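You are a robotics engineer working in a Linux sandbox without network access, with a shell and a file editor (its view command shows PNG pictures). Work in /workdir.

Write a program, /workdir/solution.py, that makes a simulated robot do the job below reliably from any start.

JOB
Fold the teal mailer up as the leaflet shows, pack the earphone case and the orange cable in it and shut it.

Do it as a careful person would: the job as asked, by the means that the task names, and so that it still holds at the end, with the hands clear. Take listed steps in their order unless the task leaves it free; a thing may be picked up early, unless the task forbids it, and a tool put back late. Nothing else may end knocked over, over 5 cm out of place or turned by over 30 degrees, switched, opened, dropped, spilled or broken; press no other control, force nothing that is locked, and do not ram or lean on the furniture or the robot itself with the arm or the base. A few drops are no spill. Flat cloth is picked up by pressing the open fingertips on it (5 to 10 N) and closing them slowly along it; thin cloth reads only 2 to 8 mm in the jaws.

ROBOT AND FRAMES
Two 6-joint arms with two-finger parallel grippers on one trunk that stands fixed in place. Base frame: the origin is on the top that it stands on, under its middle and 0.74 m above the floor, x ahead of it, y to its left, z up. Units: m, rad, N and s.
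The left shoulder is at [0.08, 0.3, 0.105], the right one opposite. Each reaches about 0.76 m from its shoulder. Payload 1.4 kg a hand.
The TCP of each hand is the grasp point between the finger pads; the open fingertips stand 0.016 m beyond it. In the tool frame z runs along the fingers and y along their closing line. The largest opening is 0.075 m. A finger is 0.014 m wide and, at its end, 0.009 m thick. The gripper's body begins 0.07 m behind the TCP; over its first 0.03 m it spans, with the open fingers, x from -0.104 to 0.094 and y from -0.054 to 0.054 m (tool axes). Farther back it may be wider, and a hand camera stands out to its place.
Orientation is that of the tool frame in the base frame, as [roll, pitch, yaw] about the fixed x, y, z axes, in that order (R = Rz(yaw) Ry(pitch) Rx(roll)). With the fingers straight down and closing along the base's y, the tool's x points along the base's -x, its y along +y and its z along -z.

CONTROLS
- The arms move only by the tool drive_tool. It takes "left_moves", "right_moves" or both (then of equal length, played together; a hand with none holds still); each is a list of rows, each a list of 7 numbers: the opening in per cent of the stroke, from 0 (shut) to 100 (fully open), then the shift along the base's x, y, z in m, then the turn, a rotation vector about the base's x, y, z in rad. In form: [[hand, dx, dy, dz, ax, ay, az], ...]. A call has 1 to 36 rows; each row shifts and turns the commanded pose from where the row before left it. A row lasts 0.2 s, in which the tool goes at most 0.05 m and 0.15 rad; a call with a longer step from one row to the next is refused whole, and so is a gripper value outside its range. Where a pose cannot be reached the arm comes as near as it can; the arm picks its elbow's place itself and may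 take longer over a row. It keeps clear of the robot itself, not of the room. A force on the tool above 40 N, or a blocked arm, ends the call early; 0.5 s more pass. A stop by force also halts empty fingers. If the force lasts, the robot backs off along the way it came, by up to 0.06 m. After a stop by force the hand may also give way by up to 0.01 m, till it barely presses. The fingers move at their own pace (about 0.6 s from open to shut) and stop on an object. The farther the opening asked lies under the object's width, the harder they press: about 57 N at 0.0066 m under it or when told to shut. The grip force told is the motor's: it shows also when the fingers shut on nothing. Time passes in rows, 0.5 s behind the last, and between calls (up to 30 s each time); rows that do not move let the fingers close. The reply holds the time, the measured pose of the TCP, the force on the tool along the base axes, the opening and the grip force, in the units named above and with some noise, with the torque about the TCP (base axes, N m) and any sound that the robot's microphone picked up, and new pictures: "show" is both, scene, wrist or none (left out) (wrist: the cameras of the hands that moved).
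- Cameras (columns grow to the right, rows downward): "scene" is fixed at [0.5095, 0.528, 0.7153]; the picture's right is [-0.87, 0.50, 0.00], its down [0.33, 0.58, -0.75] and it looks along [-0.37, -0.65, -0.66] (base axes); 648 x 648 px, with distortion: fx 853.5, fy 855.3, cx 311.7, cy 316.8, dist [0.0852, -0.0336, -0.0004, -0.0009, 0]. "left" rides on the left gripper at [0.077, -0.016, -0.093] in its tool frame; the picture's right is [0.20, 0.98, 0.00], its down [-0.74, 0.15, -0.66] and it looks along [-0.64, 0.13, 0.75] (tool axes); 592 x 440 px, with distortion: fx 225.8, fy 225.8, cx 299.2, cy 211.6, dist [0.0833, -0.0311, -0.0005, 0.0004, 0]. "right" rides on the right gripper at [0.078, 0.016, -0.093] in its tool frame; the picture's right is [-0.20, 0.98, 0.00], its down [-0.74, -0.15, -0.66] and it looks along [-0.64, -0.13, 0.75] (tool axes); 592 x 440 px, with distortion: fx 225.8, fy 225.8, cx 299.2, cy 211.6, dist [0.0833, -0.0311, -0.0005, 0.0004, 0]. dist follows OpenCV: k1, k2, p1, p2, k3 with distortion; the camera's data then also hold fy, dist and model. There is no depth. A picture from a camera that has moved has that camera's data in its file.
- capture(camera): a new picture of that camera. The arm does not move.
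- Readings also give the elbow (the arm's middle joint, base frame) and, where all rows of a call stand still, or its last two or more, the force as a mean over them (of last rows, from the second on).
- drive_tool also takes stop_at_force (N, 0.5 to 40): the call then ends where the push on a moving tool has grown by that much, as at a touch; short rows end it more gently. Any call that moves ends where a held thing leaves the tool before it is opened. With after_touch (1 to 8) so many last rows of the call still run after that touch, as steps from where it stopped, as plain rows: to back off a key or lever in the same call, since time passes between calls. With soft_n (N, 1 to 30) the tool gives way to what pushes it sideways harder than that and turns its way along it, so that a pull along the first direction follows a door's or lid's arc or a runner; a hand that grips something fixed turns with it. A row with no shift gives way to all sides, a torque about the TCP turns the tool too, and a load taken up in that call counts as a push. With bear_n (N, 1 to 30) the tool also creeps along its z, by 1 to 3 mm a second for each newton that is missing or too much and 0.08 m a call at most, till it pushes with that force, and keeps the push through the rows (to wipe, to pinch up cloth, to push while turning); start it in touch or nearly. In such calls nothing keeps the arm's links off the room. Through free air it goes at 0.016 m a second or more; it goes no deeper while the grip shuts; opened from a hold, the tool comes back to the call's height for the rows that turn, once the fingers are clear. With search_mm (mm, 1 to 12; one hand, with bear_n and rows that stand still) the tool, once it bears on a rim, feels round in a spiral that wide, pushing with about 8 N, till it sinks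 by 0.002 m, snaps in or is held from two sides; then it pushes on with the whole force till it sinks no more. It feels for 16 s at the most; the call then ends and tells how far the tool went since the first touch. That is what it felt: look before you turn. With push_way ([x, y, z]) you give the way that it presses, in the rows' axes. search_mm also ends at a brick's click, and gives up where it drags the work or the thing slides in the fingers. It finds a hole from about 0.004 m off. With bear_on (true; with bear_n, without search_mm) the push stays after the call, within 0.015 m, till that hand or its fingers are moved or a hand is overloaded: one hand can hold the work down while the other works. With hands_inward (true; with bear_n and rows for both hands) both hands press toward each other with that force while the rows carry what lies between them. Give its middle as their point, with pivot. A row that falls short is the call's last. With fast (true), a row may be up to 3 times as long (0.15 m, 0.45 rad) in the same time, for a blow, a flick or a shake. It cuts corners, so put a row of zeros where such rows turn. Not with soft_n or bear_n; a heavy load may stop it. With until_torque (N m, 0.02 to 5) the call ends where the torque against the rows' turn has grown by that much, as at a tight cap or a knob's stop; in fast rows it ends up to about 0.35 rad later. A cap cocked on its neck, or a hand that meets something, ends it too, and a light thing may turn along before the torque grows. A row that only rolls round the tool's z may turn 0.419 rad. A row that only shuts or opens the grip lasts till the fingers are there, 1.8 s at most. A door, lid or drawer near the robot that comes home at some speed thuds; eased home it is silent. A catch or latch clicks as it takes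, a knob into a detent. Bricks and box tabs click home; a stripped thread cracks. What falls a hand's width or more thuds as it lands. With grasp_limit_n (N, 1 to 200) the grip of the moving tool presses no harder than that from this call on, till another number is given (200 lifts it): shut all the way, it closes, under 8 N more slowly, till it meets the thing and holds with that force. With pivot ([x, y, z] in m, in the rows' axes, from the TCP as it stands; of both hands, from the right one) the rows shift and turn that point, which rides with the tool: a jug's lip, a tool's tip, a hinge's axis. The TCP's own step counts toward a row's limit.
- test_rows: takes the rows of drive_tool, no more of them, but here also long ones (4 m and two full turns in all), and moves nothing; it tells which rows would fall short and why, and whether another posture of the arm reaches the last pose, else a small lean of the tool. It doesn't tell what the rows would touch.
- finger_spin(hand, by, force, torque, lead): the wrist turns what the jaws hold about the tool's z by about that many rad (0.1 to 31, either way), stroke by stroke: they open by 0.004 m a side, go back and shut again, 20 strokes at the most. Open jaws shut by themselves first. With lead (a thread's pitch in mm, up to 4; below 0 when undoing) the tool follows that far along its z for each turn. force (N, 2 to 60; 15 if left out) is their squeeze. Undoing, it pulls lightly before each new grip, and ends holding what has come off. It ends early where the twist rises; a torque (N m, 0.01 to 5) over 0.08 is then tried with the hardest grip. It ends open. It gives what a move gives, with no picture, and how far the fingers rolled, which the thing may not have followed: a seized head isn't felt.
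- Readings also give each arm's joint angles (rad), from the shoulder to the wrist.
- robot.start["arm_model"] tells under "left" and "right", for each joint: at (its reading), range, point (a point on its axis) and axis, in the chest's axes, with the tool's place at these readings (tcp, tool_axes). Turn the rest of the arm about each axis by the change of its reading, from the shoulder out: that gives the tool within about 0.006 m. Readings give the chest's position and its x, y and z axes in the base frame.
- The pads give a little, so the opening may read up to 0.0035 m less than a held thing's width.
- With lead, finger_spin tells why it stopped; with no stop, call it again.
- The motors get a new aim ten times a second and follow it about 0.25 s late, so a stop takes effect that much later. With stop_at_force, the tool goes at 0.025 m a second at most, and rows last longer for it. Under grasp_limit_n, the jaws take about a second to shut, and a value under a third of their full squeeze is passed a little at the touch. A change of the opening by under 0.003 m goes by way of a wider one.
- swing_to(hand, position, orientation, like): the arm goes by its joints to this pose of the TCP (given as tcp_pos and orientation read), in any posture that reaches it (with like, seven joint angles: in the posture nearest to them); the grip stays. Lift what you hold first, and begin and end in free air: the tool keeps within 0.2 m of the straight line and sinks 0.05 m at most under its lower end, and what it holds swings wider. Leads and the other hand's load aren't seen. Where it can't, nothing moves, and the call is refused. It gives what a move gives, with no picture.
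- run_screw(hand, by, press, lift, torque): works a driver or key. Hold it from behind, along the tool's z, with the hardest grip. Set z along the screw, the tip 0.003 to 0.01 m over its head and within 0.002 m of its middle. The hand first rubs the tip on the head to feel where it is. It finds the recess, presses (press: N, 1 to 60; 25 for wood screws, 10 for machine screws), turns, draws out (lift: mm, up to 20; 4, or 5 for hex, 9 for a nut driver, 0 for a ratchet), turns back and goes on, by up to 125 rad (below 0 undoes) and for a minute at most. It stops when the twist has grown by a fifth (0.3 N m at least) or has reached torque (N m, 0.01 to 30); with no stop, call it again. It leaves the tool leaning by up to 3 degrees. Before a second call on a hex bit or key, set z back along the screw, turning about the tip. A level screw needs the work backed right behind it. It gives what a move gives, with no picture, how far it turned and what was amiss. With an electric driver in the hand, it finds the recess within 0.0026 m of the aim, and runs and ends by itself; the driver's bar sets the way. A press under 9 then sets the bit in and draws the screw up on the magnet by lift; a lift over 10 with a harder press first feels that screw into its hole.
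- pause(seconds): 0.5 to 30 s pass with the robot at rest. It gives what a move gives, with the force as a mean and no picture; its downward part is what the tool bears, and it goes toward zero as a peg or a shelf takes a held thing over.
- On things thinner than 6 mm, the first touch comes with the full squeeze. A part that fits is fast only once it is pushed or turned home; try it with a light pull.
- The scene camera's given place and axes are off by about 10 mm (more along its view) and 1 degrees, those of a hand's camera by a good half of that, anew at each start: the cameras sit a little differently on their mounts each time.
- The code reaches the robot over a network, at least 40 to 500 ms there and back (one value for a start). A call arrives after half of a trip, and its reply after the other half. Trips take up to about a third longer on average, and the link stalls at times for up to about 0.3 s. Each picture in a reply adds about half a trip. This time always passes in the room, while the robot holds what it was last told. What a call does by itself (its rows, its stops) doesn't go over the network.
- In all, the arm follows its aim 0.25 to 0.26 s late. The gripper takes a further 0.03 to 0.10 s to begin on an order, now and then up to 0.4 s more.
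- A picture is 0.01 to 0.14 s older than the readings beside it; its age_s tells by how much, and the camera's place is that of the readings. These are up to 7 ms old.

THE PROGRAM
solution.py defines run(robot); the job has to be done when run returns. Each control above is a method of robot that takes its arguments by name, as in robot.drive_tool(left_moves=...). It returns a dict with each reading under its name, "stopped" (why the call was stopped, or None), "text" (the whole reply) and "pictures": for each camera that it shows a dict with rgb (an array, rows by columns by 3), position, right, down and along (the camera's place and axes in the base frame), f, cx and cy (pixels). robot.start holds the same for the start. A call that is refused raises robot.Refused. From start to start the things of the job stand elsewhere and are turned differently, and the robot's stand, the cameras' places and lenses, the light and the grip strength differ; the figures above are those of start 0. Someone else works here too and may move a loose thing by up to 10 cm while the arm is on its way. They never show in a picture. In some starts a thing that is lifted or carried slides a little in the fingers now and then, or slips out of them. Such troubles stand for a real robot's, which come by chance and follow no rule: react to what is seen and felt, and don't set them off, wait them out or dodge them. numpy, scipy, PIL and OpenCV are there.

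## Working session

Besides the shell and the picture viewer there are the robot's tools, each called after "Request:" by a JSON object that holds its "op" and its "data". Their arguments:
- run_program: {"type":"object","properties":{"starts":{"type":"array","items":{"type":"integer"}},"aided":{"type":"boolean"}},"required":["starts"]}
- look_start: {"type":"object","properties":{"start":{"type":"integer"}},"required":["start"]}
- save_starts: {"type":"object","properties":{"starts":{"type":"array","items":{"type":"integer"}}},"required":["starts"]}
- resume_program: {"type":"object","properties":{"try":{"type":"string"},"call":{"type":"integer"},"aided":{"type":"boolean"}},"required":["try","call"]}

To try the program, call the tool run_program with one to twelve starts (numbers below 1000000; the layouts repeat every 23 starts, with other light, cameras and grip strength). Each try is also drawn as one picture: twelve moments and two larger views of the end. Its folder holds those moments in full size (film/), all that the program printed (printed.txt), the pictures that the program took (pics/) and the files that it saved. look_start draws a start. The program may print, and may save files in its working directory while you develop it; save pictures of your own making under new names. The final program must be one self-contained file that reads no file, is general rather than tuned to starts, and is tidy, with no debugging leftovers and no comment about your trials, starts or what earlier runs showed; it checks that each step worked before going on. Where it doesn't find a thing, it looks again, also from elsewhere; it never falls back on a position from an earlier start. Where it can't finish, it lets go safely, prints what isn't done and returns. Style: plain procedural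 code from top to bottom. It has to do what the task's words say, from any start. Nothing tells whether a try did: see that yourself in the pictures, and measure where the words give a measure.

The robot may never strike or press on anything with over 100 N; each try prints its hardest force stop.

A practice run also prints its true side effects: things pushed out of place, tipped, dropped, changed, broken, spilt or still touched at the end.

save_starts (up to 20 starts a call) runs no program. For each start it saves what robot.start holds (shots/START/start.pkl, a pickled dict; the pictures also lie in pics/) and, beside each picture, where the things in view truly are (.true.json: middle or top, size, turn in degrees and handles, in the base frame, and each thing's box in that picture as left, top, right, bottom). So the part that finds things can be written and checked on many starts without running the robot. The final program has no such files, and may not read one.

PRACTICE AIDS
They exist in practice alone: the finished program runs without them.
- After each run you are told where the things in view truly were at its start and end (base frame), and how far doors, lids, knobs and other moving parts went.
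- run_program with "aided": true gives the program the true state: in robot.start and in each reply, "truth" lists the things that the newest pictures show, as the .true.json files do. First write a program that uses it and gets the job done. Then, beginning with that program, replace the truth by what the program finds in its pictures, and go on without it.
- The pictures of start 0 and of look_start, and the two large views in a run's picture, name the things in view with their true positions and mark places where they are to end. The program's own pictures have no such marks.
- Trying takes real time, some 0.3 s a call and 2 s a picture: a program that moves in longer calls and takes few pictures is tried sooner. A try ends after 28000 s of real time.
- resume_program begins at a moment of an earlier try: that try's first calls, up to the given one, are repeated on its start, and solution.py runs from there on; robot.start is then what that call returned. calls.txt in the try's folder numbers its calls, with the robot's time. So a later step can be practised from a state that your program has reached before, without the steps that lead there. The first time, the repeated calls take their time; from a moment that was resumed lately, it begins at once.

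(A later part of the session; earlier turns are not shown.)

```bash
cd /workdir; for r in 061 062 063 069; do echo "=== $r"; cat runs/${r}_start16/printed.txt | cut -c1-200 | grep -v '^ *$' | head -100; done; ls /tmp/*.py; ls runs | tail -30
```

```text
=== 061
[38] pinch l(58,44,23) e(1,-1,1) w2   [344, 26, 2] 88.0 0 B=86 EBl=-13 EBr=-13 EFl=-16 EFr=-16 F=89 Wr=14
[39] ready r(-94,-131,18) e(-2,-1,0) w0   [344, 26, 2] 88.0 0 B=86 EBl=-13 EBr=-14 EFl=-16 F=89 Wr=14
[40] ear l(60,45,23) e(2,0,1) w2 r(-49,-56,19) e(6,0,0) w0   [345, 28, 2] 88.0 0 B=65 EBr=169 EFl=-16 EFr=-16 F=90 Wr=14
[42] out l(59,45,23) e(2,0,1) w2 r(-22,-159,47) e(-2,1,-2) w0   [345, 28, 2] 88.0 0 B=66 EBl=-12 EBr=101 EFl=-16 EFr=-16 F=90 Wr=14
[43] ready r(97,-127,27) e(2,1,5) w0   [345, 27, 2] 88.0 0 B=66 EBl=-12 EBr=101 EFl=-16 EFr=-16 F=89
[44] ear l(57,45,23) e(-1,0,1) w2 r(37,-61,28) e(-11,-8,-3) w0   [342, 27, 2] 88.0 0 B=67 EBl=-12 EBr=101 EFl=-16 EFr=164 F=88 Wr=14
[46] out r(15,-130,36) e(0,0,-4) w0   [343, 28, 2] 88.0 0 B=67 EBl=-12 EBr=101 EFl=-16 EFr=94 F=88 Wr=14
[49] pinch r(59,-44,21) e(1,1,-1) w2   [341, 24, 2] 92.0 0 B=68 EBl=-12 EBr=101 EFl=-16 EFr=94 F=88
[50] ready l(-91,131,17) e(2,1,-1) w0   [341, 24, 2] 92.0 0 B=68 EBl=-12 EBr=101 EFl=-16 EFr=94 F=88
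[51] ear l(-35,62,20) e(19,7,1) w0 r(59,-46,21) e(2,-1,-1) w2   [342, 22, 3] 92.0 1 B=78 EBl=139 EBr=101 EFl=-12 EFr=94 F=90
[53] out l(-21,156,51) e(-1,-4,1) w0 r(59,-46,21) e(1,-1,-1) w2   [342, 22, 2] 92.0 0 B=78 EBl=82 EBr=101 EFl=-16 EFr=94 F=89
[54] ready l(95,126,28) e(0,-2,6) w0   [342, 22, 2] 92.0 0 B=78 EBl=82 EBr=101 EFl=-16 EFr=94 F=88
[55] ear l(36,60,24) e(-12,7,-6) w0 r(60,-47,21) e(3,-2,-1) w2   [344, 21, 2] 91.0 0 B=78 EBl=82 EBr=101 EFl=172 EFr=94 F=88
[57] out l(14,128,36) e(-1,-2,-4) w0   [344, 21, 2] 91.0 0 B=78 EBl=82 EBr=101 EFl=102 EFr=94 F=88
[59] shift l(0,218,99) e(1,-2,-1) w0 r(61,-46,21) e(3,-1,-1) w2   [322, 14, 2] 93.0 0 B=78 EBr=101 EFl=102 EFr=94 F=89
[60] rolled l(13,244,16) e(1,-1,1) w0 r(55,-50,29) e(-2,0,-1) w2   [316, 9, 18] 97.0 9 B=78 EBr=101 EFl=102 EFr=94 F=89 Or=9 Wr=14
[61] under l(12,200,14) e(0,0,-1) w0 r(55,-50,29) e(-2,-1,-2) w2   [316, 9, 18] 97.0 9 B=78 EBl=82 EBr=101 EFl=102 EFr=94 F=89 Or=9
[62] down l(12,200,13) e(0,0,-2) w0 r(56,-49,19) e(21,26,41) w2   [318, 9, 2] 97.0 0 B=78 Cl=6 EBl=82 EBr=101 EFl=102 EFr=94 F=89 Il=5 Ol=11
[63] raise l(-1,139,94) e(-1,2,-4) w0 r(56,-49,19) e(20,26,41) w2   [318, 9, 2] 97.0 0 B=78 Cl=7 EBl=82 EBr=101 EFl=102 EFr=94 F=89 Il=6 Ol=59
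[64] turned l(0,137,95) e(0,-1,-3) w0 r(59,-46,24) e(1,-1,2) w2   [299, 22, 3] 105.0 1 B=78 Cl=5 EBl=82 EBr=101 EFl=102 EFr=94 F=88 Il=5 Ol=62
[65] raise l(0,105,80) e(-1,1,-1) w75 r(57,-48,20) e(19,22,42) w2   [300, 20, 2] 107.0 0 B=78 Cl=8 EBl=92 EBr=101 EFl=102 EFr=94 F=88 Il=6 Ol=91
[66] V l(-2,71,53) e(-4,-1,10) w59 r(57,-48,20) e(19,22,42) w2   [299, 20, 2] 107.0 0 B=79 Cl=69 EBl=98 EBr=101 EFl=102 EFr=94 F=88 Il=30 Ol=91
[69] over r(-32,-80,71) e(-2,0,-1) w0   [299, 20, 2] 107.0 0 B=79 Cl=70 EBl=98 EBr=101 EFl=102 EFr=94 F=89 Il=29 Ol=91 Wr=13
[70] pressed r(-19,-90,50) e(-6,3,15) w0   [299, 20, 2] 107.0 0 B=79 Cl=71 EBl=98 EBr=101 EFl=102 EFr=94 F=89 Il=29 Ol=91 Wr=17
[71] upright l(0,72,37) e(-2,-3,6) w49   [299, 18, 2] 106.0 0 B=79 Cl=66 EBl=95 EBr=101 EFl=100 EFr=94 F=85 Il=62 Ol=90 Wr=13
[72] roll l(0,76,31) e(-1,-2,10) w33   [303, 14, 2] 107.0 0 B=79 Cl=64 EBl=90 EBr=101 EFl=93 EFr=94 F=85 Il=86 Ol=89 Wr=13
[73] deep l(1,78,31) e(0,-5,14) w25   [306, 12, 2] 108.0 0 B=80 Cl=60 EBl=93 EBr=105 EFl=94 EFr=94 F=86 Il=100 Ol=91 Wr=13
[74] shut l(5,78,30) e(3,-11,12) w8   [307, 4, 2] 106.0 0 B=81 Cl=60 EBl=90 EBr=113 EFl=90 EFr=93 F=86 Il=120 Ol=90 Wr=13
[75] light l(5,78,30) e(3,-11,12) w8   [307, 4, 2] 106.0 0 B=81 Cl=60 EBl=90 EBr=113 EFl=90 EFr=93 F=86 Il=120 Ol=90 Wr=13
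[76] down l(5,76,29) e(-12,-10,32) w8   [307, 4, 2] 106.0 0 B=81 Cl=60 EBl=90 EBr=113 EFl=90 EFr=93 F=86 Il=120 Ol=90 Wr=13
[77] down l(5,75,28) e(-26,-9,48) w8   [307, 4, 2] 106.0 0 B=81 Cl=60 EBl=90 EBr=113 EFl=90 EFr=93 F=86 Il=120 Ol=90 Wr=13
[78] down l(7,76,28) e(-34,-7,60) w8   [307, 4, 2] 106.0 0 B=81 Cl=60 EBl=90 EBr=114 EFl=90 EFr=93 F=86 Il=120 Ol=90 Wr=13
[80] out l(12,83,73) e(1,-1,-4) w37   [307, 16, 7] 104.0 3 B=82 Cl=42 EBl=87 EBr=103 EFl=90 EFr=93 F=85 Il=75 Ol=78 Or=2 Wr=13
[81] off l(12,83,73) e(1,-1,-4) w37 r(7,-105,95) e(-3,5,0) w0   [310, -1, 2] 103.0 0 B=81 Cl=41 EBl=82 EBr=101 EFl=90 EFr=93 F=85 Il=72 Ol=58 Wr=13
REACH ['left hand out of reach, approached as far as the arm can: row 4 (row 4: joint 4 at its end (1 is at the shoulder); short by 0.003 m and 0.035 rad)']
STOPPED None
[82] over l(0,88,83) e(0,0,0) w0   [310, -1, 2] 103.0 0 B=81 Cl=40 EBl=82 EBr=101 EFl=90 EFr=93 F=85 Il=71 Ol=52 Wr=13
[83] top l(7,66,66) e(-26,-13,48) w0   [310, -1, 2] 103.0 0 B=87 Cl=38 EBl=129 EBr=101 EFl=90 EFr=93 F=85 Il=78 Ol=71 Wr=13
REACH ['left hand out of reach, approached as far as the arm can: row 6 (row 6: joint 4 at its end (1 is at the shoulder); short by 0.012 m and 0.0 rad)']
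STOPPED None
[84] off l(-2,82,74) e(0,0,0) w0   [306, 0, 2] 104.0 0 B=84 Cl=40 EBl=95 EBr=101 EFl=90 EFr=93 F=85 Il=77 Ol=58 Wr=13
[86] pinch l(59,47,25) e(1,2,3) w2   [306, 8, 2] 103.0 0 B=82 Cl=41 EBl=81 EFl=90 EFr=93 F=91 Il=74 Ol=41 Wr=13
[87] shift l(61,47,27) e(2,2,5) w2 r(-2,-219,101) e(-1,1,1) w0   [326, -10, 2] 90.0 0 B=82 Cl=40 EBl=81 EFl=90 EFr=93 F=91 Il=72 Ol=40 Wr=13
[88] rolled l(58,47,36) e(0,-2,6) w2 r(10,-244,17) e(-2,1,2) w0   [325, -6, 17] 88.0 10 B=82 Cl=40 EBl=81 EFl=90 EFr=93 F=90 Il=71 Ol=40
[89] under l(58,47,36) e(0,-2,6) w2 r(12,-200,14) e(0,0,-1) w0   [325, -6, 17] 88.0 10 B=82 Cl=40 EBl=81 EFl=90 EFr=93 F=90 Il=71 Ol=40
[90] down l(59,48,25) e(23,-27,47) w2 r(10,-200,13) e(-1,0,-2) w0   [329, -2, 2] 89.0 0 B=82 Cl=40 Cr=5 EBl=81 EBr=101 EFl=90 EFr=93 F=90 Il=71 Ir=5 Ol=41 Or=9
[91] raise l(59,48,24) e(23,-27,46) w2 r(-2,-139,95) e(-2,-2,-3) w0   [329, -2, 2] 89.0 0 B=81 Cl=40 Cr=7 EBl=81 EBr=101 EFl=90 EFr=93 F=90 Il=71 Ir=6 Ol=41 Or=58 Wr=13
[92] turned l(60,47,29) e(2,2,6) w2 r(-1,-138,96) e(-1,0,-2) w0   [304, -19, 2] 78.0 0 B=81 Cl=40 Cr=6 EBl=81 EBr=101 EFl=90 EFr=93 F=90 Il=71 Ir=5 Ol=41 Or=60 Wr=13
[93] raise l(57,44,25) e(18,-26,47) w2 r(-1,-103,81) e(-2,0,0) w75   [304, -19, 2] 77.0 0 B=82 Cl=40 Cr=7 EBl=81 EBr=101 EFl=90 EFr=93 F=90 Il=71 Ir=6 Ol=41 Or=89 Wr=13
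[94] V l(57,44,25) e(18,-26,47) w2 r(-2,-73,49) e(-5,-1,6) w59   [304, -19, 2] 77.0 0 B=82 Cr=80 EBl=81 EBr=101 EFl=90 EFr=94 F=90 Il=71 Ir=12 Ol=41 Or=90 Wr=13
[97] free l(40,135,98) e(-1,5,-2) w30 r(-2,-73,49) e(-5,-1,6) w59   [303, -18, 2] 79.0 0 B=82 Cl=40 Cr=82 EBr=101 EFl=90 EFr=94 F=89 Il=71 Ir=10 Ol=41 Or=90 Wr=13
[98] upright r(-3,-69,43) e(-5,5,13) w48   [303, -12, 2] 80.0 0 B=82 Cl=40 Cr=73 EBr=99 EFl=90 EFr=93 F=89 Il=71 Ir=42 Ol=42 Or=90 Wr=13
[99] roll r(-3,-72,30) e(-4,4,10) w35   [304, -8, 2] 80.0 0 B=82 Cl=40 Cr=78 EBr=89 EFl=90 EFr=90 F=86 Il=70 Ir=67 Ol=42 Or=88 Wr=13
STOPPED stopped in row 4 (right hand): the held thing left the tool; the commanded pose is now the measured one
[101] deep r(-1,-75,29) e(-3,7,13) w24   [309, -5, 2] 77.0 0 B=82 Cl=40 Cr=79 EBr=91 EFl=90 EFr=92 F=87 Il=70 Ir=82 Ol=42 Or=90 Wr=13
[102] shut r(1,-81,30) e(-1,8,13) w8   [306, -3, 4] 80.0 2 B=82 Cl=40 Cr=69 EBr=90 EFl=90 EFr=90 F=87 Il=70 Ir=111 Ol=42 Or=90 Wr=13
[103] light r(1,-81,30) e(-1,8,13) w9   [306, -3, 4] 80.0 2 B=82 Cl=40 Cr=69 EBr=90 EFl=90 EFr=90 F=87 Il=70 Ir=111 Ol=42 Or=90 Wr=13
[104] down r(2,-80,29) e(-16,5,33) w9   [306, -3, 4] 80.0 2 B=82 Cl=40 Cr=69 EBr=90 EFl=90 EFr=90 F=87 Il=70 Ir=111 Ol=42 Or=90 Wr=13
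[105] down r(3,-80,27) e(-30,3,50) w9   [306, -3, 4] 80.0 2 B=83 Cl=40 Cr=73 EBr=90 EFl=90 EFr=90 F=86 Il=70 Ir=107 Ol=42 Or=90 Wr=13
[106] down r(4,-80,25) e(-40,2,61) w9   [306, -3, 4] 80.0 1 B=83 Cl=40 Cr=78 EBr=90 EFl=90 EFr=90 F=86 Il=70 Ir=102 Ol=42 Or=90 Wr=13
[108] out r(6,-94,70) e(0,-1,-5) w37   [300, -3, 2] 82.0 0 B=83 Cl=40 Cr=77 EBl=81 EBr=90 EFl=90 EFr=90 F=87 Il=70 Ir=102 Ol=43 Or=90 Wr=13
REACH ['right hand out of reach, approached as far as the arm can: row 4 (row 4: joint 4 at its end (1 is at the shoulder); short by 0.006 m and 0.035 rad)']
STOPPED None
[109] over r(1,-93,81) e(0,0,0) w0   [300, -3, 2] 82.0 0 B=83 Cl=40 Cr=77 EBr=90 EFl=90 EFr=90 F=86 Il=70 Ir=102 Ol=43 Or=90 Wr=13
[110] top r(8,-87,66) e(-26,-8,48) w0   [300, -3, 2] 82.0 0 B=83 Cl=40 Cr=82 EBr=91 EFl=90 EFr=90 F=86 Il=70 Ir=98 Ol=43 Or=90 Wr=13
      > heard: click, click
REACH ['right hand out of reach, approached as far as the arm can: row 6 (row 6: joint 4 at its end (1 is at the shoulder); short by 0.014 m and 0.0 rad)']
STOPPED None
[111] off r(1,-88,71) e(0,0,0) w0   [297, -2, 2] 81.0 0 B=83 Cl=40 Cr=82 EBr=90 EFl=90 EFr=90 F=86 Il=70 Ir=98 Ol=43 Or=90 Wr=13
=== 062
[58] behind l(-115,79,82) e(0,-1,2) w0   [345, 22, 2] 91.0 0 B=78 EBl=83 EBr=100 EFl=102 EFr=94 F=89
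[59] pushed l(-60,80,91) e(-7,-1,-3) w0   [345, 22, 3] 92.0 1 B=92 EBl=83 EBr=100 EFl=102 EFr=94 F=90 Wl=2
[61] upright l(-20,197,89) e(0,-3,-1) w0   [344, 22, 2] 92.0 0 B=89 EBl=83 EBr=100 EFl=102 EFr=94 F=89 Wl=2
[62] shift l(3,218,100) e(3,-2,0) w0 r(61,-44,23) e(3,1,1) w2   [322, 16, 2] 94.0 0 B=88 EBr=100 EFl=102 EFr=94 F=89 Wl=2 Wr=14
[63] rolled l(12,244,16) e(0,-1,1) w0 r(55,-50,30) e(-3,0,0) w2   [316, 11, 17] 98.0 9 B=86 EBr=100 EFl=102 EFr=94 F=89 Or=9 Wr=14
[64] under l(11,199,14) e(0,-1,-1) w0 r(55,-50,30) e(-3,0,-1) w2   [316, 11, 17] 98.0 9 B=86 EBr=100 EFl=102 EFr=94 F=89 Or=9 Wr=14
[65] down l(11,199,14) e(-1,-1,-1) w0 r(56,-47,21) e(20,27,43) w2   [319, 12, 2] 98.0 0 B=86 Cl=6 EBl=83 EBr=100 EFl=102 EFr=94 F=89 Il=5 Ol=12 Wr=14
[66] raise l(1,138,94) e(1,1,-4) w0 r(56,-47,21) e(20,27,43) w2   [319, 12, 2] 98.0 0 B=85 Cl=7 EBl=85 EBr=100 EFl=102 EFr=94 F=89 Il=6 Ol=60
[67] turned l(0,137,95) e(0,-1,-3) w0 r(58,-45,24) e(0,0,2) w2   [298, 23, 2] 105.0 0 B=85 Cl=5 EBl=85 EBr=100 EFl=102 EFr=94 F=89 Il=5 Ol=63
[68] raise l(-1,105,80) e(-2,1,-2) w75 r(58,-47,22) e(20,22,44) w2   [300, 22, 2] 107.0 0 B=84 Cl=8 EBl=90 EBr=100 EFl=102 EFr=94 F=89 Il=7 Ol=90
[69] V l(-3,71,50) e(-5,-1,7) w58 r(58,-47,22) e(20,22,43) w2   [300, 22, 2] 107.0 0 B=84 Cl=89 EBl=92 EBr=100 EFl=102 EFr=94 F=89 Il=11 Ol=91
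[72] free l(-2,72,50) e(-5,-1,7) w59 r(40,-129,99) e(0,1,-1) w30   [300, 22, 2] 107.0 0 B=84 Cl=90 EBl=92 EBr=100 EFl=102 EFr=94 F=89 Il=11 Ol=90 Wr=13
[73] upright l(-2,71,41) e(-4,-4,10) w49   [301, 18, 2] 107.0 0 B=85 Cl=93 EBl=90 EBr=100 EFl=98 EFr=94 F=89 Il=30 Ol=90 Wr=13
[74] roll l(-1,73,31) e(-2,-5,10) w35   [307, 13, 2] 108.0 0 B=85 Cl=95 EBl=90 EBr=100 EFl=92 EFr=94 F=87 Il=52 Ol=90 Wr=13
[75] deep l(1,76,30) e(0,-6,13) w25   [309, 12, 2] 109.0 0 B=86 Cl=97 EBl=90 EBr=100 EFl=93 EFr=94 F=87 Il=62 Ol=90 Wr=13
[76] shut l(1,76,31) e(0,-13,13) w8   [307, 3, 2] 106.0 0 B=84 Cl=70 EBl=90 EBr=100 EFl=90 EFr=93 F=85 Il=110 Ol=90 Wr=13
[77] light l(1,76,31) e(0,-13,12) w9   [307, 3, 2] 106.0 0 B=84 Cl=70 EBl=90 EBr=100 EFl=90 EFr=93 F=85 Il=110 Ol=90 Wr=13
[78] down l(3,74,30) e(-14,-12,32) w9   [307, 3, 2] 106.0 0 B=84 Cl=71 EBl=90 EBr=100 EFl=90 EFr=93 F=85 Il=109 Ol=90 Wr=13
[79] down l(4,74,27) e(-27,-10,47) w9   [307, 3, 2] 106.0 0 B=84 Cl=81 EBl=90 EBr=100 EFl=90 EFr=93 F=85 Il=99 Ol=90 Wr=13
      > heard: click, click
[81] out l(9,83,73) e(0,0,-4) w37   [304, -4, 2] 105.0 0 B=85 Cl=81 EBl=90 EBr=100 EFl=90 EFr=93 F=85 Il=98 Ol=90 Wr=13
[82] over l(0,87,71) e(0,0,3) w0   [304, -4, 2] 105.0 0 B=84 Cl=81 EBl=90 EBr=100 EFl=90 EFr=93 F=85 Il=98 Ol=90 Wr=13
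[83] top l(2,85,66) e(-25,-2,43) w0   [304, -4, 2] 105.0 0 B=84 Cl=91 EBl=90 EBr=100 EFl=90 EFr=93 F=85 Il=89 Ol=90 Wr=13
[84] off l(14,92,86) e(-1,-3,1) w0   [304, -4, 2] 105.0 0 B=85 Cl=90 EBl=89 EBr=100 EFl=90 EFr=93 F=85 Il=89 Ol=90 Wr=13
[86] pinch l(57,42,23) e(0,-3,1) w2   [303, -2, 2] 103.0 0 B=84 Cl=90 EBl=90 EFl=90 EFr=93 F=89 Il=89 Ol=90 Wr=13
[87] shift l(58,41,26) e(1,-3,4) w2 r(0,-219,98) e(0,1,-1) w0   [321, -18, 2] 89.0 1 B=84 Cl=90 EBl=90 EFl=90 EFr=93 F=89 Il=89 Ol=90 Wr=13
[88] rolled l(57,47,33) e(-1,-3,3) w2 r(12,-245,14) e(0,0,-1) w0   [319, -14, 15] 87.0 8 B=84 Cl=90 EBl=90 EFl=90 EFr=93 F=89 Il=89 Ol=90
[89] under l(57,47,33) e(-1,-3,2) w2 r(11,-200,13) e(-1,0,-2) w0   [319, -14, 15] 87.0 8 B=84 Cl=90 EBl=90 EFl=90 EFr=93 F=89 Il=89 Ol=90
[90] down l(59,43,22) e(24,-33,45) w2 r(11,-200,13) e(-1,0,-2) w0   [324, -17, 2] 87.0 0 B=84 Cl=90 Cr=6 EBl=90 EBr=100 EFl=90 EFr=93 F=89 Il=89 Ir=5 Ol=90 Or=10
[91] raise l(59,43,22) e(24,-33,45) w2 r(0,-141,92) e(0,-4,-6) w0   [324, -17, 2] 87.0 0 B=84 Cl=90 Cr=7 EBl=90 EBr=100 EFl=90 EFr=93 F=89 Il=89 Ir=6 Ol=90 Or=60 Wr=13
[92] turned l(60,41,27) e(2,-4,5) w2 r(1,-138,93) e(1,-1,-5) w0   [302, -25, 3] 76.0 1 B=84 Cl=90 Cr=6 EBl=90 EBr=100 EFl=90 EFr=93 F=89 Il=89 Ir=5 Ol=90 Or=64 Wr=13
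[93] raise l(58,44,23) e(20,-26,45) w2 r(-1,-105,79) e(-2,-2,-2) w75   [304, -25, 2] 75.0 1 B=85 Cl=90 Cr=5 EBl=90 EBr=100 EFl=90 EFr=93 F=89 Il=89 Ir=5 Ol=90 Or=90 Wr=13
[94] V l(58,44,23) e(20,-26,45) w2 r(-2,-73,49) e(-4,-2,7) w59   [304, -24, 2] 75.0 0 B=85 Cl=90 Cr=79 EBl=89 EBr=100 EFl=90 EFr=94 F=88 Il=89 Ir=11 Ol=90 Or=90 Wr=13
[97] free l(44,129,96) e(4,-1,-4) w30 r(-3,-74,50) e(-4,-1,7) w59   [305, -24, 2] 75.0 0 B=84 Cl=90 Cr=80 EBr=100 EFl=90 EFr=94 F=88 Il=89 Ir=10 Ol=90 Or=90 Wr=13
[98] upright r(-2,-72,42) e(-4,3,11) w48   [305, -20, 2] 75.0 0 B=84 Cl=90 Cr=84 EBr=98 EFl=90 EFr=94 F=88 Il=89 Ir=31 Ol=90 Or=90 Wr=13
[99] roll r(-3,-73,31) e(-4,4,10) w35   [309, -17, 2] 74.0 0 B=85 Cl=90 Cr=93 EBr=91 EFl=90 EFr=93 F=88 Il=89 Ir=50 Ol=90 Or=89 Wr=13
[100] deep r(-2,-76,29) e(-3,6,13) w24   [312, -15, 2] 73.0 0 B=85 Cl=90 Cr=94 EBr=93 EFl=90 EFr=94 F=88 Il=90 Ir=65 Ol=90 Or=90 Wr=13
[101] shut r(0,-80,30) e(-2,9,12) w8   [310, -9, 5] 76.0 2 B=85 Cl=90 Cr=70 EBr=90 EFl=90 EFr=90 F=88 Il=90 Ir=110 Ol=90 Or=90 Wr=13
[102] light r(0,-80,30) e(-2,9,12) w9   [310, -9, 5] 76.0 2 B=85 Cl=90 Cr=70 EBr=90 EFl=90 EFr=90 F=88 Il=90 Ir=110 Ol=90 Or=90 Wr=13
[103] down r(2,-80,29) e(-16,6,32) w9   [310, -9, 5] 76.0 2 B=85 Cl=90 Cr=71 EBr=90 EFl=90 EFr=90 F=88 Il=90 Ir=109 Ol=90 Or=90 Wr=13
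[104] down r(2,-79,27) e(-29,4,48) w9   [310, -9, 5] 76.0 2 B=85 Cl=90 Cr=80 EBr=90 EFl=90 EFr=90 F=88 Il=90 Ir=100 Ol=90 Or=90 Wr=13
      > heard: click, click
[106] out r(1,-91,74) e(-2,0,-4) w37   [302, -4, 2] 78.0 0 B=85 Cl=90 Cr=80 EBl=90 EBr=90 EFl=90 EFr=90 F=88 Il=90 Ir=99 Ol=90 Or=90 Wr=13
[107] over r(-2,-86,69) e(-2,1,1) w0   [302, -4, 2] 78.0 0 B=85 Cl=90 Cr=80 EBr=90 EFl=90 EFr=90 F=88 Il=90 Ir=99 Ol=90 Or=90 Wr=13
[108] top r(1,-85,64) e(-27,1,41) w0   [302, -4, 2] 78.0 0 B=85 Cl=90 Cr=87 EBr=90 EFl=90 EFr=90 F=88 Il=90 Ir=93 Ol=90 Or=90 Wr=13
[109] off r(14,-96,85) e(-1,-1,0) w0   [302, -4, 2] 78.0 0 B=85 Cl=90 Cr=86 EBl=90 EBr=90 EFl=90 EFr=90 F=88 Il=90 Ir=93 Ol=90 Or=90 Wr=13
=== 063
[111] pinch l(58,42,23) e(1,-3,1) w2   [304, -4, 2] 76.0 0 B=85 Cl=88 Cr=87 EBl=90 EFl=90 EFr=90 F=88 Il=92 Ir=92 Ol=90 Or=90 Wr=13
[112] centred l(58,42,22) e(0,-3,0) w2 r(-45,-201,110) e(0,1,0) w0   [314, 0, 2] 88.0 1 B=85 Cl=88 Cr=87 EBl=90 EFl=90 EFr=90 F=89 Il=92 Ir=92 Ol=90 Or=90 Wr=13
[114] clear l(-4,186,129) e(-4,-4,-1) w75 r(-31,-190,128) e(-1,0,-2) w75   [314, 0, 2] 88.0 0 B=85 Cl=88 Cr=87 EBl=90 EBr=90 EFl=90 EFr=90 F=89 Il=92 Ir=92 Ol=90 Or=90 Wr=13
[115] grip l(-4,186,129) e(-4,-4,-1) w75 r(-62,-61,107) e(-2,1,1) w2   [310, 3, 2] 90.0 0 B=85 Cl=88 Cr=87 EBr=90 EFr=90 F=88 Ir=92 Ol=90 Or=90
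[116] ready l(-130,108,106) e(0,-4,1) w75   [310, 3, 2] 90.0 0 B=85 Cl=88 Cr=87 EBl=90 EBr=90 EFr=90 F=88 Ir=92 Or=90
[117] wing l(-73,81,109) e(-5,3,-4) w75 r(-54,-64,106) e(4,-1,0) w2   [321, -3, 2] 87.0 0 B=85 Cl=88 Cr=87 EBl=90 EBr=90 Il=92 Ir=92 Or=90 Wl=99
[118] wing l(-69,51,104) e(6,2,-2) w24 r(-60,-63,106) e(-2,0,0) w2   [311, 1, 2] 90.0 0 B=85 Cl=88 Cr=87 EBl=90 EBr=90 Il=92 Ir=92 Or=90 Wl=171
[119] pinch l(-59,52,102) e(0,-2,2) w6 r(-59,-63,106) e(-1,0,0) w2   [312, 0, 2] 89.0 0 B=85 Cl=88 Cr=87 EBl=90 EBr=90 Il=92 Ir=92 Ol=90 Wl=172
[120] ungrip r(-63,-163,139) e(-1,2,0) w40   [312, 0, 2] 89.0 0 B=85 Cl=88 Cr=87 EBl=90 EBr=90 EFl=90 F=89 Il=92 Ol=90 Wl=172 Wr=6
[121] ready r(-128,-110,106) e(2,2,1) w74   [312, 0, 2] 89.0 0 B=85 Cl=88 Cr=87 EBl=90 EBr=90 EFl=90 F=89 Il=92 Ol=90 Wl=172 Wr=6
[122] wing l(-55,53,102) e(3,-1,2) w6 r(-73,-83,107) e(-5,-5,-6) w74   [317, 4, 2] 91.0 0 B=85 Cl=88 Cr=87 EBl=90 EBr=90 Il=92 Ir=92 Ol=90 Wl=172 Wr=103
[123] wing l(-58,53,103) e(0,-1,2) w6 r(-69,-51,106) e(7,-2,0) w24   [310, -1, 2] 86.0 0 B=85 Cl=88 Cr=87 EBl=90 EBr=90 Il=92 Ir=92 Ol=90 Wl=172 Wr=172
[124] pinch l(-58,53,103) e(0,-1,3) w7 r(-53,-53,104) e(5,1,4) w6   [314, 2, 2] 90.0 0 B=85 Cl=88 Cr=87 EBl=90 EBr=90 Il=92 Ir=92 Ol=90 Wl=172 Wr=172
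[125] let go l(-38,160,138) e(-1,0,0) w55 r(-53,-53,104) e(5,1,3) w6   [315, 4, 3] 92.0 1 B=85 Cl=88 Cr=87 EBl=90 EBr=90 EFr=90 F=90 Ir=92 Or=90 Wl=104 Wr=172
[126] ready l(-137,33,193) e(-1,-2,-4) w74   [315, 4, 3] 93.0 1 B=85 Cl=88 Cr=87 EBr=90 EFr=90 F=89 Ir=92 Or=90 Wl=104 Wr=172
[127] tuck l(-87,27,167) e(-6,-24,50) w74 r(-51,-57,103) e(13,-4,3) w6   [325, -7, 2] 87.0 0 B=86 Cl=88 Cr=87 EBr=90 EFr=90 F=89 Ir=92 Or=90 T=7 Wl=104 Wr=172
[128] V l(-68,33,141) e(-9,-14,20) w41 r(-45,-58,103) e(18,-5,3) w6   [333, -8, 2] 87.0 0 B=86 Cl=88 Cr=87 EBl=90 EBr=90 EFr=90 F=89 Ir=92 Or=90 T=3 Wl=104 Wr=172
[129] let go l(-59,39,131) e(-1,-7,11) w41 r(-40,-157,136) e(-3,3,-3) w55   [333, -4, 2] 76.0 0 B=86 Cl=88 Cr=87 EBl=90 EBr=90 EFr=90 F=89 Ir=92 Or=90 Wl=103 Wr=103
[130] lid l(-3,41,111) e(-2,-2,0) w34   [424, -23, -40] 50.0 44 B=86 Cr=87 EBl=90 EBr=90 EFr=90 F=53 Il=92 Ir=92 Or=90 Wl=103 Wr=103
[131] lid l(20,40,85) e(-2,-2,1) w34   [418, -13, -738] 4.0 0 
      > heard: thud
REACH ['left hand out of reach, approached as far as the arm can: row 2 (row 2: joint 4 at its end (1 is at the shoulder); short by 0.004 m and 0.052 rad)']
STOPPED None
[132] lid l(25,37,71) e(0,0,0) w34   [418, -13, -738] 4.0 0 
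[133] free l(56,44,63) e(2,2,-2) w70   [418, -13, -738] 4.0 0 
[134] down l(50,52,31) e(0,1,-1) w70   [418, -13, -738] 4.0 0 
[135] held l(50,52,31) e(0,2,-2) w70   [418, -13, -738] 4.0 0 
REACH ['left hand out of reach, approached as far as the arm can: row 10 (row 10: joint 4 at its end (1 is at the shoulder); short by 0.017 m and 0.0 rad)']
STOPPED None
[136] off l(60,132,121) e(0,0,0) w70   [418, -13, -738] 4.0 0 
[137] end l(60,132,121) e(0,0,0) w70   [418, -13, -738] 4.0 0 
=== 069
[134] ready l(-136,4,201) e(-1,-1,-1) w75   [316, 3, 3] 92.0 1 B=85 Cl=88 Cr=87 EBl=90 EBr=90 F=89 Ir=92 Or=90 Wl=103 Wr=172
[135] tuck l(-91,3,198) e(-22,-7,4) w74 r(-60,-58,98) e(15,-1,5) w5   [315, 2, 2] 94.0 0 B=85 Cl=88 Cr=87 EBl=90 EBr=90 F=89 Ir=92 L=3 Or=90 T=30 Wl=103 Wr=172
[136] tuck l(-64,2,174) e(-4,-15,26) w75 r(-58,-58,98) e(8,-1,4) w5   [316, 0, 2] 93.0 0 B=85 Cl=88 Cr=87 EBl=90 EBr=90 F=89 Ir=92 L=3 Or=90 T=65 Wl=103 Wr=172
[137] tuck l(-59,5,143) e(16,-16,36) w66 r(-56,-59,98) e(-6,-1,0) w5   [318, 2, 2] 95.0 0 B=85 Cl=88 Cr=87 EBl=90 EBr=90 Il=92 Ir=92 Or=90 T=107 Wl=103 Wr=172
[138] V l(-54,5,147) e(10,-19,40) w41 r(-56,-58,98) e(2,0,1) w5   [319, 4, 3] 96.0 1 B=85 Cl=88 Cr=87 EBl=90 EBr=90 Il=92 Ir=92 Or=90 T=111 Wl=103 Wr=172
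STOPPED stopped in row 4 (left hand): the held thing left the tool; the commanded pose is now the measured one
[140] let go l(-49,7,143) e(15,-18,37) w40 r(-39,-158,137) e(-2,2,-2) w55   [320, 8, 2] 97.0 0 B=85 Cl=88 Cr=87 EBl=90 EBr=90 Il=92 Ir=92 L=5 Or=90 T=115 Wl=103 Wr=104
[141] lid l(-2,6,125) e(22,-14,24) w42   [320, 8, 2] 97.0 0 B=87 Cl=88 Cr=87 EBl=90 EBr=90 F=89 Il=92 L=35 Ol=90 T=115 Wl=103 Wr=104
[142] brace l(-2,5,125) e(22,-14,24) w42 r(-79,-22,34) e(-5,0,-2) w0   [319, 8, 2] 97.0 0 B=87 Cl=88 Cr=87 EBr=90 F=89 Il=92 Ir=92 L=35 Or=90 T=115 Wl=103 Wr=104
[143] lid l(3,5,111) e(20,-12,19) w42 r(-71,-21,37) e(-4,1,-2) w0   [311, 7, 2] 96.0 0 B=87 Cl=88 Cr=87 EBr=90 F=89 Il=92 Ir=92 L=50 Or=90 T=115 Wl=103 Wr=104
[144] lid l(11,5,100) e(19,-10,14) w42 r(-71,-22,37) e(-7,0,-4) w0   [310, 8, 2] 96.0 0 B=87 Cl=88 Cr=87 EBr=90 F=89 Il=92 Ir=92 L=61 Or=90 T=115 Wl=103 Wr=104
[145] lid l(15,6,88) e(18,-7,9) w42 r(-71,-21,37) e(-10,0,-6) w0   [310, 8, 2] 96.0 0 B=87 Cl=88 Cr=87 EBr=90 F=89 Il=92 Ir=92 L=71 Or=90 T=115 Wl=103 Wr=104
STOPPED stopped in row 1 (left hand): the held thing left the tool; the commanded pose is now the measured one
[147] lid l(18,6,80) e(16,-5,9) w41 r(-70,-22,37) e(-12,0,-8) w0   [308, 8, 2] 98.0 0 B=87 Cl=88 Cr=87 EBr=90 F=88 Il=92 Ir=92 L=77 Or=90 T=114 Wl=103 Wr=103
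[148] free l(29,8,78) e(-10,-1,4) w50   [318, 12, 2] 98.0 0 B=87 Cl=87 Cr=87 EBr=90 F=85 Il=92 Ir=92 L=78 Ol=90 T=103 Wl=103 Wr=103
[149] free l(46,10,72) e(-4,-3,7) w70   [328, 15, 2] 97.0 0 B=87 Cl=87 Cr=87 EBr=90 F=84 Il=92 Ir=92 L=87 Ol=90 T=90 Wl=103 Wr=103
[150] down l(52,9,63) e(9,-16,31) w70   [328, 15, 2] 97.0 0 B=87 Cl=87 Cr=87 EBr=90 F=84 Il=92 Ir=92 L=95 Ol=90 T=84 Wl=103 Wr=103
[151] held l(52,9,63) e(9,-16,31) w70   [328, 15, 2] 97.0 0 B=87 Cl=87 Cr=87 EBr=90 F=84 Il=92 Ir=92 L=95 Ol=90 T=84 Wl=103 Wr=103
[152] off l(54,16,143) e(-5,4,-6) w70   [328, 15, 2] 97.0 0 B=87 Cl=87 Cr=87 EBr=90 F=84 Il=92 Ir=92 L=95 Ol=90 Or=90 T=84 Wl=103 Wr=103
[153] end l(53,16,143) e(-6,3,-6) w70   [328, 15, 2] 97.0 0 B=87 Cl=87 Cr=87 EBr=90 F=84 Il=92 Ir=92 L=95 Ol=90 Or=90 T=84 Wl=103 Wr=103
/tmp/c.py
/tmp/lay.py
/tmp/pk.py
/tmp/s1.py
/tmp/s2.py
/tmp/t.py
/tmp/t2.py
/tmp/t3.py
/tmp/t4.py
/tmp/t5.py
047_start16
048_start16
049_start16
050_start16
051_start16
052_start16
053_start16
054_start16
055_start16
056_start16
057_start16
058_start16
059_start16
060_start16
061_start16
062_start16
063_start16
064_start16
065_start16
066_start16
067_start16
068_start16
069_start16
070_start16
071_start16
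072_start16
073_start12
073_start16
073_start20
073_start3
```

```bash
cd /workdir; for r in 063 069 073; do echo "=== $r"; sed -n '/^def run(/,$p' runs/${r}_start16/solution.py | grep -v RESUME | cut -c1-260; done; cat dev/mk.sh; cat dev/pr.sh; sed -n 1,75p dev/v0.py | cut -c1-260
```

```text
=== 063
def run(robot):
    begin(robot); frame(); S['ang']=None
    drive([{'right':M(-1,10,200,110,90,45,-60),'left':G(1,90,100,57,70)}])
    pinch_front(1)
    carry((0.315,0.0),0,lambda:{'left':G(1)},n=4); rp('centred')
    unpinch(1); frame()
    drive([{'left':Sd(1,(0,190,130),75,0),'right':Sd(-1,(-30,190,130),75,0)}]); rp('clear'); frame()
    grip_lid(-1); frame()
    wing(1)
    ungrip_lid(-1)
    wing(-1)
    unwing(1); frame()
    tuck(1)
    unwing(-1); frame()
    shut(1)
    cap('scene')
    save(); quiet()

=== 069
def run(robot):
    begin(robot); frame(); S['ang']=None
    tuck(1,wing_hold(-1))
    unwing(-1); frame()
    shut(1)
    cap('scene')
    save(); quiet()

=== 073
def run(robot):
    begin(robot); frame(); place()
    two=lambda f:{'left':f(1),'right':f(-1)}
    for f in (lambda s:M(s,0,200,100,90,45,-50,100),lambda s:M(s,0,170,110,90,10,-80,100),lambda s:M(s,0,150,60,90,37,-90,100),lambda s:M(s,57,130,30,82,37,-90,100),
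              lambda s:M(s,0,200,100,90,45,-50,100),lambda s:Sd(s,(-60,165,130),75,0),lambda s:Sd(s,(-60,110,100),75,0),lambda s:M(s,-30,200,70,90,50,-30),lambda s:M(s,-93,150,35,90,55,-10),
              lambda s:M(s,12,245,50,90,58,0),lambda s:M(s,12,130,60,90,58,0),lambda s:Rl(s,0,110,70,30,22,50),lambda s:Rl(s,0,110,70,0,15,20),lambda s:M(s,-40,110,110,90,0,0,100),lambda s:M(s,-20,150,130,90,20,-60,100),lambda s:M(s,0,200,100,90,45,-50,100)):
        drive([two(f)]); wait(0.5); cap('left'); cap('right'); rp('x')
    H=lambda s,z:M(s,0,122,z,90,54,-40)
    drive([two(lambda s:H(s,25)),{**two(lambda s:H(s,8)),'step':0.008}]); cap('left'); cap('right'); rp('x')
    for F in (10,24):
        drive([{**push(1,H(1,2),(0,0,-F)),**push(-1,H(-1,2),(0,0,-F))}],step=0.008); wait(0.5); cap('left'); cap('right'); rp('x')
    drive([two(lambda s:H(s,8))],step=0.01); wait(0.5); cap('left'); cap('right'); rp('x')
    drive([two(lambda s:H(s,60))])
    save(); quiet()
#!/bin/bash
# R=run:call dev/mk.sh files
cd /workdir; cat dev/lib.py "$@" > solution.py
if [ -n "$R" ]; then python3 - "$R" >> solution.py <<'P'
import sys,glob,pickle,base64
r,c=sys.argv[1].split(':')
d=glob.glob(f'/workdir/runs/{r}*')[0]
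print('\nRESUME = %r'%base64.b64encode(pickle.dumps(pickle.load(open(d+'/snaps.pkl','rb'))[int(c)])).decode())
P
fi
python3 -m py_compile solution.py
#!/bin/bash
d=$(ls -d /workdir/runs/${1}* | sort -V | tail -1); echo $d; grep -v '^ *$' $d/printed.txt | cut -c1-${W:-220}
import sys,pickle,glob; sys.path.insert(0,'/workdir/dev')
from lib import *
from PIL import Image
import lib
PANELS=lib.PANELS
NP=list(PANELS)
def build():
    global FLAT,EP,EN,EK
    FLAT=np.full((420*2,470*2),-1,np.int8); P=[];N=[];K=[]
    for k,n in enumerate(NP):
        o=np.array(PANELS[n][3],float)
        cv2.fillPoly(FLAT,[np.round((o[:,::-1]+[235,295])*2*8).astype(np.int32)],k,shift=3)
        area=np.sum(o[:,0]*np.roll(o[:,1],-1)-o[:,1]*np.roll(o[:,0],-1))
        for a,b in zip(o,np.roll(o,-1,0)):
            L=np.linalg.norm(b-a); m=max(1,int(L/4))
            for f in (np.arange(m)+.5)/m: P.append(a+(b-a)*f); N.append(np.sign(area)*np.array([b[1]-a[1],a[0]-b[0]])/L); K.append(k)
    EP,EN,EK=np.array(P),np.array(N),np.array(K)
build()
def placed(box,ang):
    F=fold(ang); Rz=rot('z',box[2])
    return np.array([Rz@F[n][0] for n in NP]),np.array([Rz@F[n][1]+[box[0],box[1],0] for n in NP])
def cast(Rs,ts,o,D):
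    ol=np.einsum('kji,kj->ki',Rs,o-ts); dl=np.einsum('kji,nj->kni',Rs,D)
    z=np.where(ol[:,2]>1.5,3.,0.)
    with np.errstate(all='ignore'): t=(z-ol[:,2])[:,None]/dl[...,2]
    q=np.nan_to_num(ol[:,None,:2]+t[...,None]*dl[...,:2]); i=np.clip(np.round((q+[295,235])*2),0,[839,939]).astype(int)
    t[(FLAT[i[...,0],i[...,1]]!=np.arange(len(Rs))[:,None])|~(t>0)]=np.inf
    return t.min(0),t.argmin(0)
def view(c):
    v=dict(o=np.array(c['position'])*1000,A=Rot.from_matrix(np.array([c['right'],c['down'],c['along']]).T).as_matrix(),f=np.array([c['f'],c['fy']]),c=np.array([c['cx'],c['cy']]),dist=c['dist'],rgb=c['rgb'])
    g=cv2.GaussianBlur(c['rgb'].astype(np.float32),(0,0),0.8)+6
    v['teal']=np.log(g[...,1]/g[...,0])-2*np.maximum(0,np.log(g[...,2]/g[...,1])-0.15); v['lin']=g[...,1]-g[...,0]; v['block']=np.zeros(g.shape[:2],np.uint8)
    return v
def proj(v,P,o=None,A=None):
    d=(P-(v['o'] if o is None else o))@(v['A'] if A is None else A)
    z=np.maximum(d[...,2:],1); n=d[...,:2]/z; r=np.minimum((n*n).sum(-1,keepdims=True),2.2)
    return n*(1+v['dist'][0]*r+v['dist'][1]*r*r)*v['f']+v['c']
def block(v,p,R,w):
    for s in (1,-1):
        Q=np.array([(x,s*(w/2+y),z) for x,y,z in ((7,0,17),(7,4,17),(-7,0,17),(-7,4,17),(13,0,-62),(13,24,-62),(-50,0,-62),(-50,24,-62),(8,12,-10))],float)
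        cv2.fillConvexPoly(v['block'],cv2.convexHull(proj(v,Q@R.T+p).astype(np.int32)),1)
    Q=np.array([(x,y,z) for x in(-40,16) for y in (-54,54) for z in (-60,-110)],float)
    cv2.fillConvexPoly(v['block'],cv2.convexHull(proj(v,Q@R.T+p).astype(np.int32)),1)
    v['block']=cv2.dilate(v['block'],np.ones((21,21),np.uint8))
def samp(im,uv): return cv2.remap(im,uv[...,0].astype(np.float32),uv[...,1].astype(np.float32),cv2.INTER_LINEAR,borderMode=cv2.BORDER_REPLICATE)
def outline(v,Rs,ts,o,A):
    z=np.where(np.einsum('kj,kj->k',Rs[:,:,2],o-ts)>1.5,3.,0.)[EK]
    Q=np.c_[EP,z]; P=np.einsum('nij,nj->ni',Rs[EK],Q)+ts[EK]; N=np.einsum('nij,nj->ni',Rs[EK][:,:,:2],EN); Tn=np.cross(Rs[EK][:,:,2],N)
    uv=proj(v,P,o,A); t=proj(v,P+Tn,o,A)-uv; n=np.c_[t[:,1],-t[:,0]]; ln=np.linalg.norm(n,axis=1); n/=ln[:,None]+1e-9
    k=((proj(v,P+N,o,A)-uv)*n).sum(1); n*=np.sign(k)[:,None]
    H,Wd=v['teal'].shape; dep=(P-o)@A[:,2]
    ok=(dep>25)&(uv>4).all(1)&(uv<[Wd-5,H-5]).all(1)&(np.abs(k)>0.06)
    i=np.flatnonzero(ok); side=np.cross(P[i]-o,Tn[i]); side/=np.linalg.norm(side,axis=1)[:,None]; side*=np.sign((side*N[i]).sum(1))[:,None]
    d_in,k_in=cast(Rs,ts,o,P[i]-N[i]*1.0-o); d_out,k_out=cast(Rs,ts,o,P[i]+side*np.maximum(2.0,3*dep[i]/v['f'][0])[:,None]-o)
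    vis=(d_in>0.99)&np.isfinite(d_in); i=i[vis]
    return i,Q[i],uv[i],n[i],np.isinf(d_out[vis]),ln[i]
def measure(v,uv,n,reach):
    if not len(uv): return np.zeros(0),np.zeros(0,bool)
    s=np.arange(-reach-3,reach+4.); L=uv[:,None]+s[:,None]*n[:,None]
    t=samp(v['teal'],L)>0.4; lin=samp(v['lin'],L); bl=samp(v['block'],L)>0
    g=lin[:,1:-3]*0; g=(lin[:,2:-4]-lin[:,4:-2])/(lin[:,:-6]+8).clip(8)
    H,Wd=v['teal'].shape; inside=(L>1).all(-1)&(L<[Wd-2,H-2]).all(-1)
    ok=t[:,:-6]&~t[:,6:]&~bl[:,3:-3]&inside[:,6:]
    sc=np.where(ok,np.clip(g,0,1),0)*(1-0.5*np.abs(s[3:-3])/reach); j=sc.argmax(1); r=np.arange(len(j))
    G=np.pad(lin[:,2:-4]-lin[:,4:-2],((0,0),(1,1)),'edge'); a,b,c=G[r,j],G[r,j+1],G[r,j+2]
    off=s[3:-3][j]+np.clip(0.5*(a-c)/np.minimum(a-2*b+c,-1e-3),-1,1)
    return off,(sc[r,j]>0.1)&~bl[:,reach+3]
def fit_cam(v,box,ang,sig=(10,10,10,4,4,4),x=None,reaches=(45,35,25,18,12,8,5,4,4)):
    Rs,ts=placed(box,ang); x=np.zeros(6) if x is None else x.copy(); sig=np.array(sig,float)
    cam=lambda x:(v['o']+x[:3],Rot.from_rotvec(np.radians(x[3:])).as_matrix()@v['A'])
    for R in reaches:
        i,Q,uv,n,sil,ln=outline(v,Rs,ts,*cam(x)); off,ok=measure(v,uv,n,R); ok&=sil
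        P=(np.einsum('nij,nj->ni',Rs[EK[i]],Q)+ts[EK[i]])[ok]; n_,uv_,off_=n[ok],uv[ok],off[ok]; w0=np.minimum(1,ln[ok]/1.5)
        J=np.stack([((proj(v,P,*cam(x+0.01*e))-uv_)*n_).sum(1)/0.01 for e in np.eye(6)],1)
        dx=np.zeros(6); s=max(R/5,0.8)
```

```bash
cd /workdir; cat /tmp/t2.py | cut -c1-240; cat /tmp/lay.py | head -20; python3 /tmp/lay.py 2>/dev/null | head -30
```

```text
import sys,time; sys.path.insert(0,'/workdir/dev')
from v0 import *
load_arms(ARMS0)
D=[d for d in pickle.load(open('/tmp/cal.pkl','rb')) if d['med']<0.5 and d['n']>0.5*d['of']]
def feats(d):
    p,R,pts,axs=fk(d['h'],d['q']); pts=pts*1000; p=p*1000
    J=np.vstack([np.cross(axs,d['o']-pts).T*np.pi/180,axs.T])
    Mo=np.zeros((6,6)); Mo[:3,:3]=R; Mo[3:,3:]=R
    masses=[(1,1.2,(pts[1]+pts[2])/2),(2,1.0,(pts[2]+pts[3])/2),(3,0.4,pts[4]),(4,0.35,pts[5]),(5,0.7,p-R[:,2]*100-R[:,0]*10)]
    tau=np.array([sum(m*9.81*np.cross(c-pts[i],[0,0,-1])@axs[i]/1000 for k,m,c in masses if k>=i) for i in range(6)])
    return J,Mo,tau
for d in D: d['J'],d['M'],d['tau']=feats(d)
def solve(G,extra,show=False):
    cols=[];Hs=0;g=0; rows=[]
    for d in G:
        A=np.c_[d['J'],d['M'],extra(d)]; Wm=np.linalg.inv(np.linalg.inv(d['H']+np.eye(6)*1e-3)+d['J']@d['J'].T*0.15**2+np.eye(6)*0.01); rows.append((A,Wm)); Hs=Hs+A.T@Wm@A; g=g+A.T@Wm@d['x']
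    pr=np.r_[[2]*6,[5]*3,[.6]*3,[3]*(len(g)-12)]; th=np.linalg.solve(Hs+np.diag(pr**-2.),g)
    res=[];
    for d,(A,Wm) in zip(G,rows):
        e=np.linalg.solve(d['H']+np.diag([.1]*3+[1.]*3),d['H']@(d['x']-A@th)); tipe=e[:3]+np.cross(np.radians(e[3:]),d['p']+d['R'][:,2]*16-d['o']); res.append(np.r_[tipe,e[3:]])
        if show: print(d['k'],np.round(res[-1],1),np.round(d['tau'],2))
    return th,np.array(res)
if __name__=='__main__':
  for name,extra in (('off',lambda d:np.zeros((6,0))),('flex',lambda d:(d['J']*d['tau'])[:,1:]),('play',lambda d:(d['J']*np.tanh(d['tau']/0.1))[:,3:])):
    print(name)
    for s in (16,3,12,20):
      for h in HANDS:
        G=[d for d in D if d['s']==s and d['h']==h and not 44<=d['k']<48 and d['k'] not in(8,9)]
        th,res=solve(G,extra); print(s,h[0],len(G),np.round(th[:6],1),np.round(th[6:9],1),np.round(th[9:12],1),np.round(th[12:],2),'rms',np.round(np.sqrt((res**2).mean(0)),1))
  solve([d for d in D if d['s']==16 and d['h']=='left'],lambda d:(d['J']*d['tau'])[:,1:],True)
import json
for s in range(23):
    T=json.load(open(f'/workdir/shots/{s}/pics/000_scene.true.json'))['things']
    d={t['name']:t for t in T}
    for c in ('left','right'):
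        for t in json.load(open(f'/workdir/shots/{s}/pics/000_{c}.true.json'))['things']: d.setdefault(t['name'],t)
    o=[]
    for n in ('teal mailer','earphone case','orange cable','yellow cloth','blue towel'):
        t=d.get(n)
        o.append('%s %4d %4d %4s'%(n.split()[-1][:4],t['centre'][0]*1000,t['centre'][1]*1000,t.get('yaw')) if t else n.split()[-1][:4]+' -')
    print(s,' | '.join(o), [n for n in d if not n.startswith('teal') and n not in ('earphone case','orange cable','yellow cloth','blue towel')])
0 mail  174  -49 110.0 | case  202  185 103.0 | cabl  159 -437 -174.0 | clot  181 -615 None | towe - []
1 mail  215   88 58.0 | case  202  360 111.0 | cabl - | clot  181 -465 None | towe - []
2 mail  172  -20 127.0 | case  153  230 104.0 | cabl  181 -431 -164.0 | clot  181 -615 None | towe  -93 -617 None []
3 mail  227  -77 86.0 | case  152  198 94.0 | cabl  210 -423 -168.0 | clot  181 -615 None | towe  -93 -617 None []
4 mail  212  -90 70.0 | case  141  194 129.0 | cabl  242 -416 -162.0 | clot  181 -615 None | towe  -93 -617 None []
5 mail  240  -95 106.0 | case  168  185 120.0 | cabl  144 -433 154.0 | clot  181 -615 None | towe  -93 -617 None []
6 mail  208 -114 101.0 | case  165  182 92.0 | cabl  152 -439 156.0 | clot - | towe - []
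7 mail  171 -112 116.0 | case  153  225 95.0 | cabl  188 -385 154.0 | clot  181 -565 None | towe  -93 -567 None []
8 mail  185 -133 81.0 | case  196  221 85.0 | cabl  142 -425 -155.0 | clot  181 -615 None | towe  -93 -617 None []
9 mail  250 -163 95.0 | case  128  187 129.0 | cabl  155 -442 168.0 | clot  181 -615 None | towe - []
10 mail  232  -33 95.0 | case  114  174 78.0 | cabl  206 -419 -145.0 | clot  181 -615 None | towe  -93 -617 None []
11 mail  231 -186 55.0 | case  147  177 77.0 | cabl  149 -448 -159.0 | clot - | towe - []
12 mail  220  -61 79.0 | case  196  227 74.0 | cabl  254 -411 -178.0 | clot  181 -615 None | towe  -93 -617 None []
13 mail  227 -117 98.0 | case  140  186 88.0 | cabl  196 -425 -176.0 | clot  181 -615 None | towe  -93 -617 None []
14 mail  239 -132 124.0 | case  205  201 113.0 | cabl  211 -439 -172.0 | clot  181 -615 None | towe  -93 -617 None []
15 mail  247   70 121.0 | case  208  341 81.0 | cabl  255 -263 170.0 | clot  181 -465 None | towe - []
16 mail  182  -76 77.0 | case  148  215 98.0 | cabl  228 -438 178.0 | clot  181 -615 None | towe  -93 -617 None []
17 mail  151 -102 113.0 | case  151  207 90.0 | cabl  187 -385 162.0 | clot  131 -615 None | towe -143 -617 None []
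18 mail  192 -151 69.0 | case - | cabl  213 -431 -179.0 | clot  181 -615 None | towe  -93 -617 None []
19 mail  257 -153 69.0 | case  131  174 73.0 | cabl  136 -447 -179.0 | clot - | towe - []
20 mail  191  -44 64.0 | case  157  198 109.0 | cabl  184 -409 170.0 | clot  181 -615 None | towe  -93 -617 None []
21 mail  245 -119 109.0 | case  174  173 111.0 | cabl  136 -423 153.0 | clot  181 -615 None | towe  -93 -617 None []
22 mail  205  -60 91.0 | case  115  187 81.0 | cabl  161 -430 148.0 | clot  181 -615 None | towe  -93 -617 None []
```

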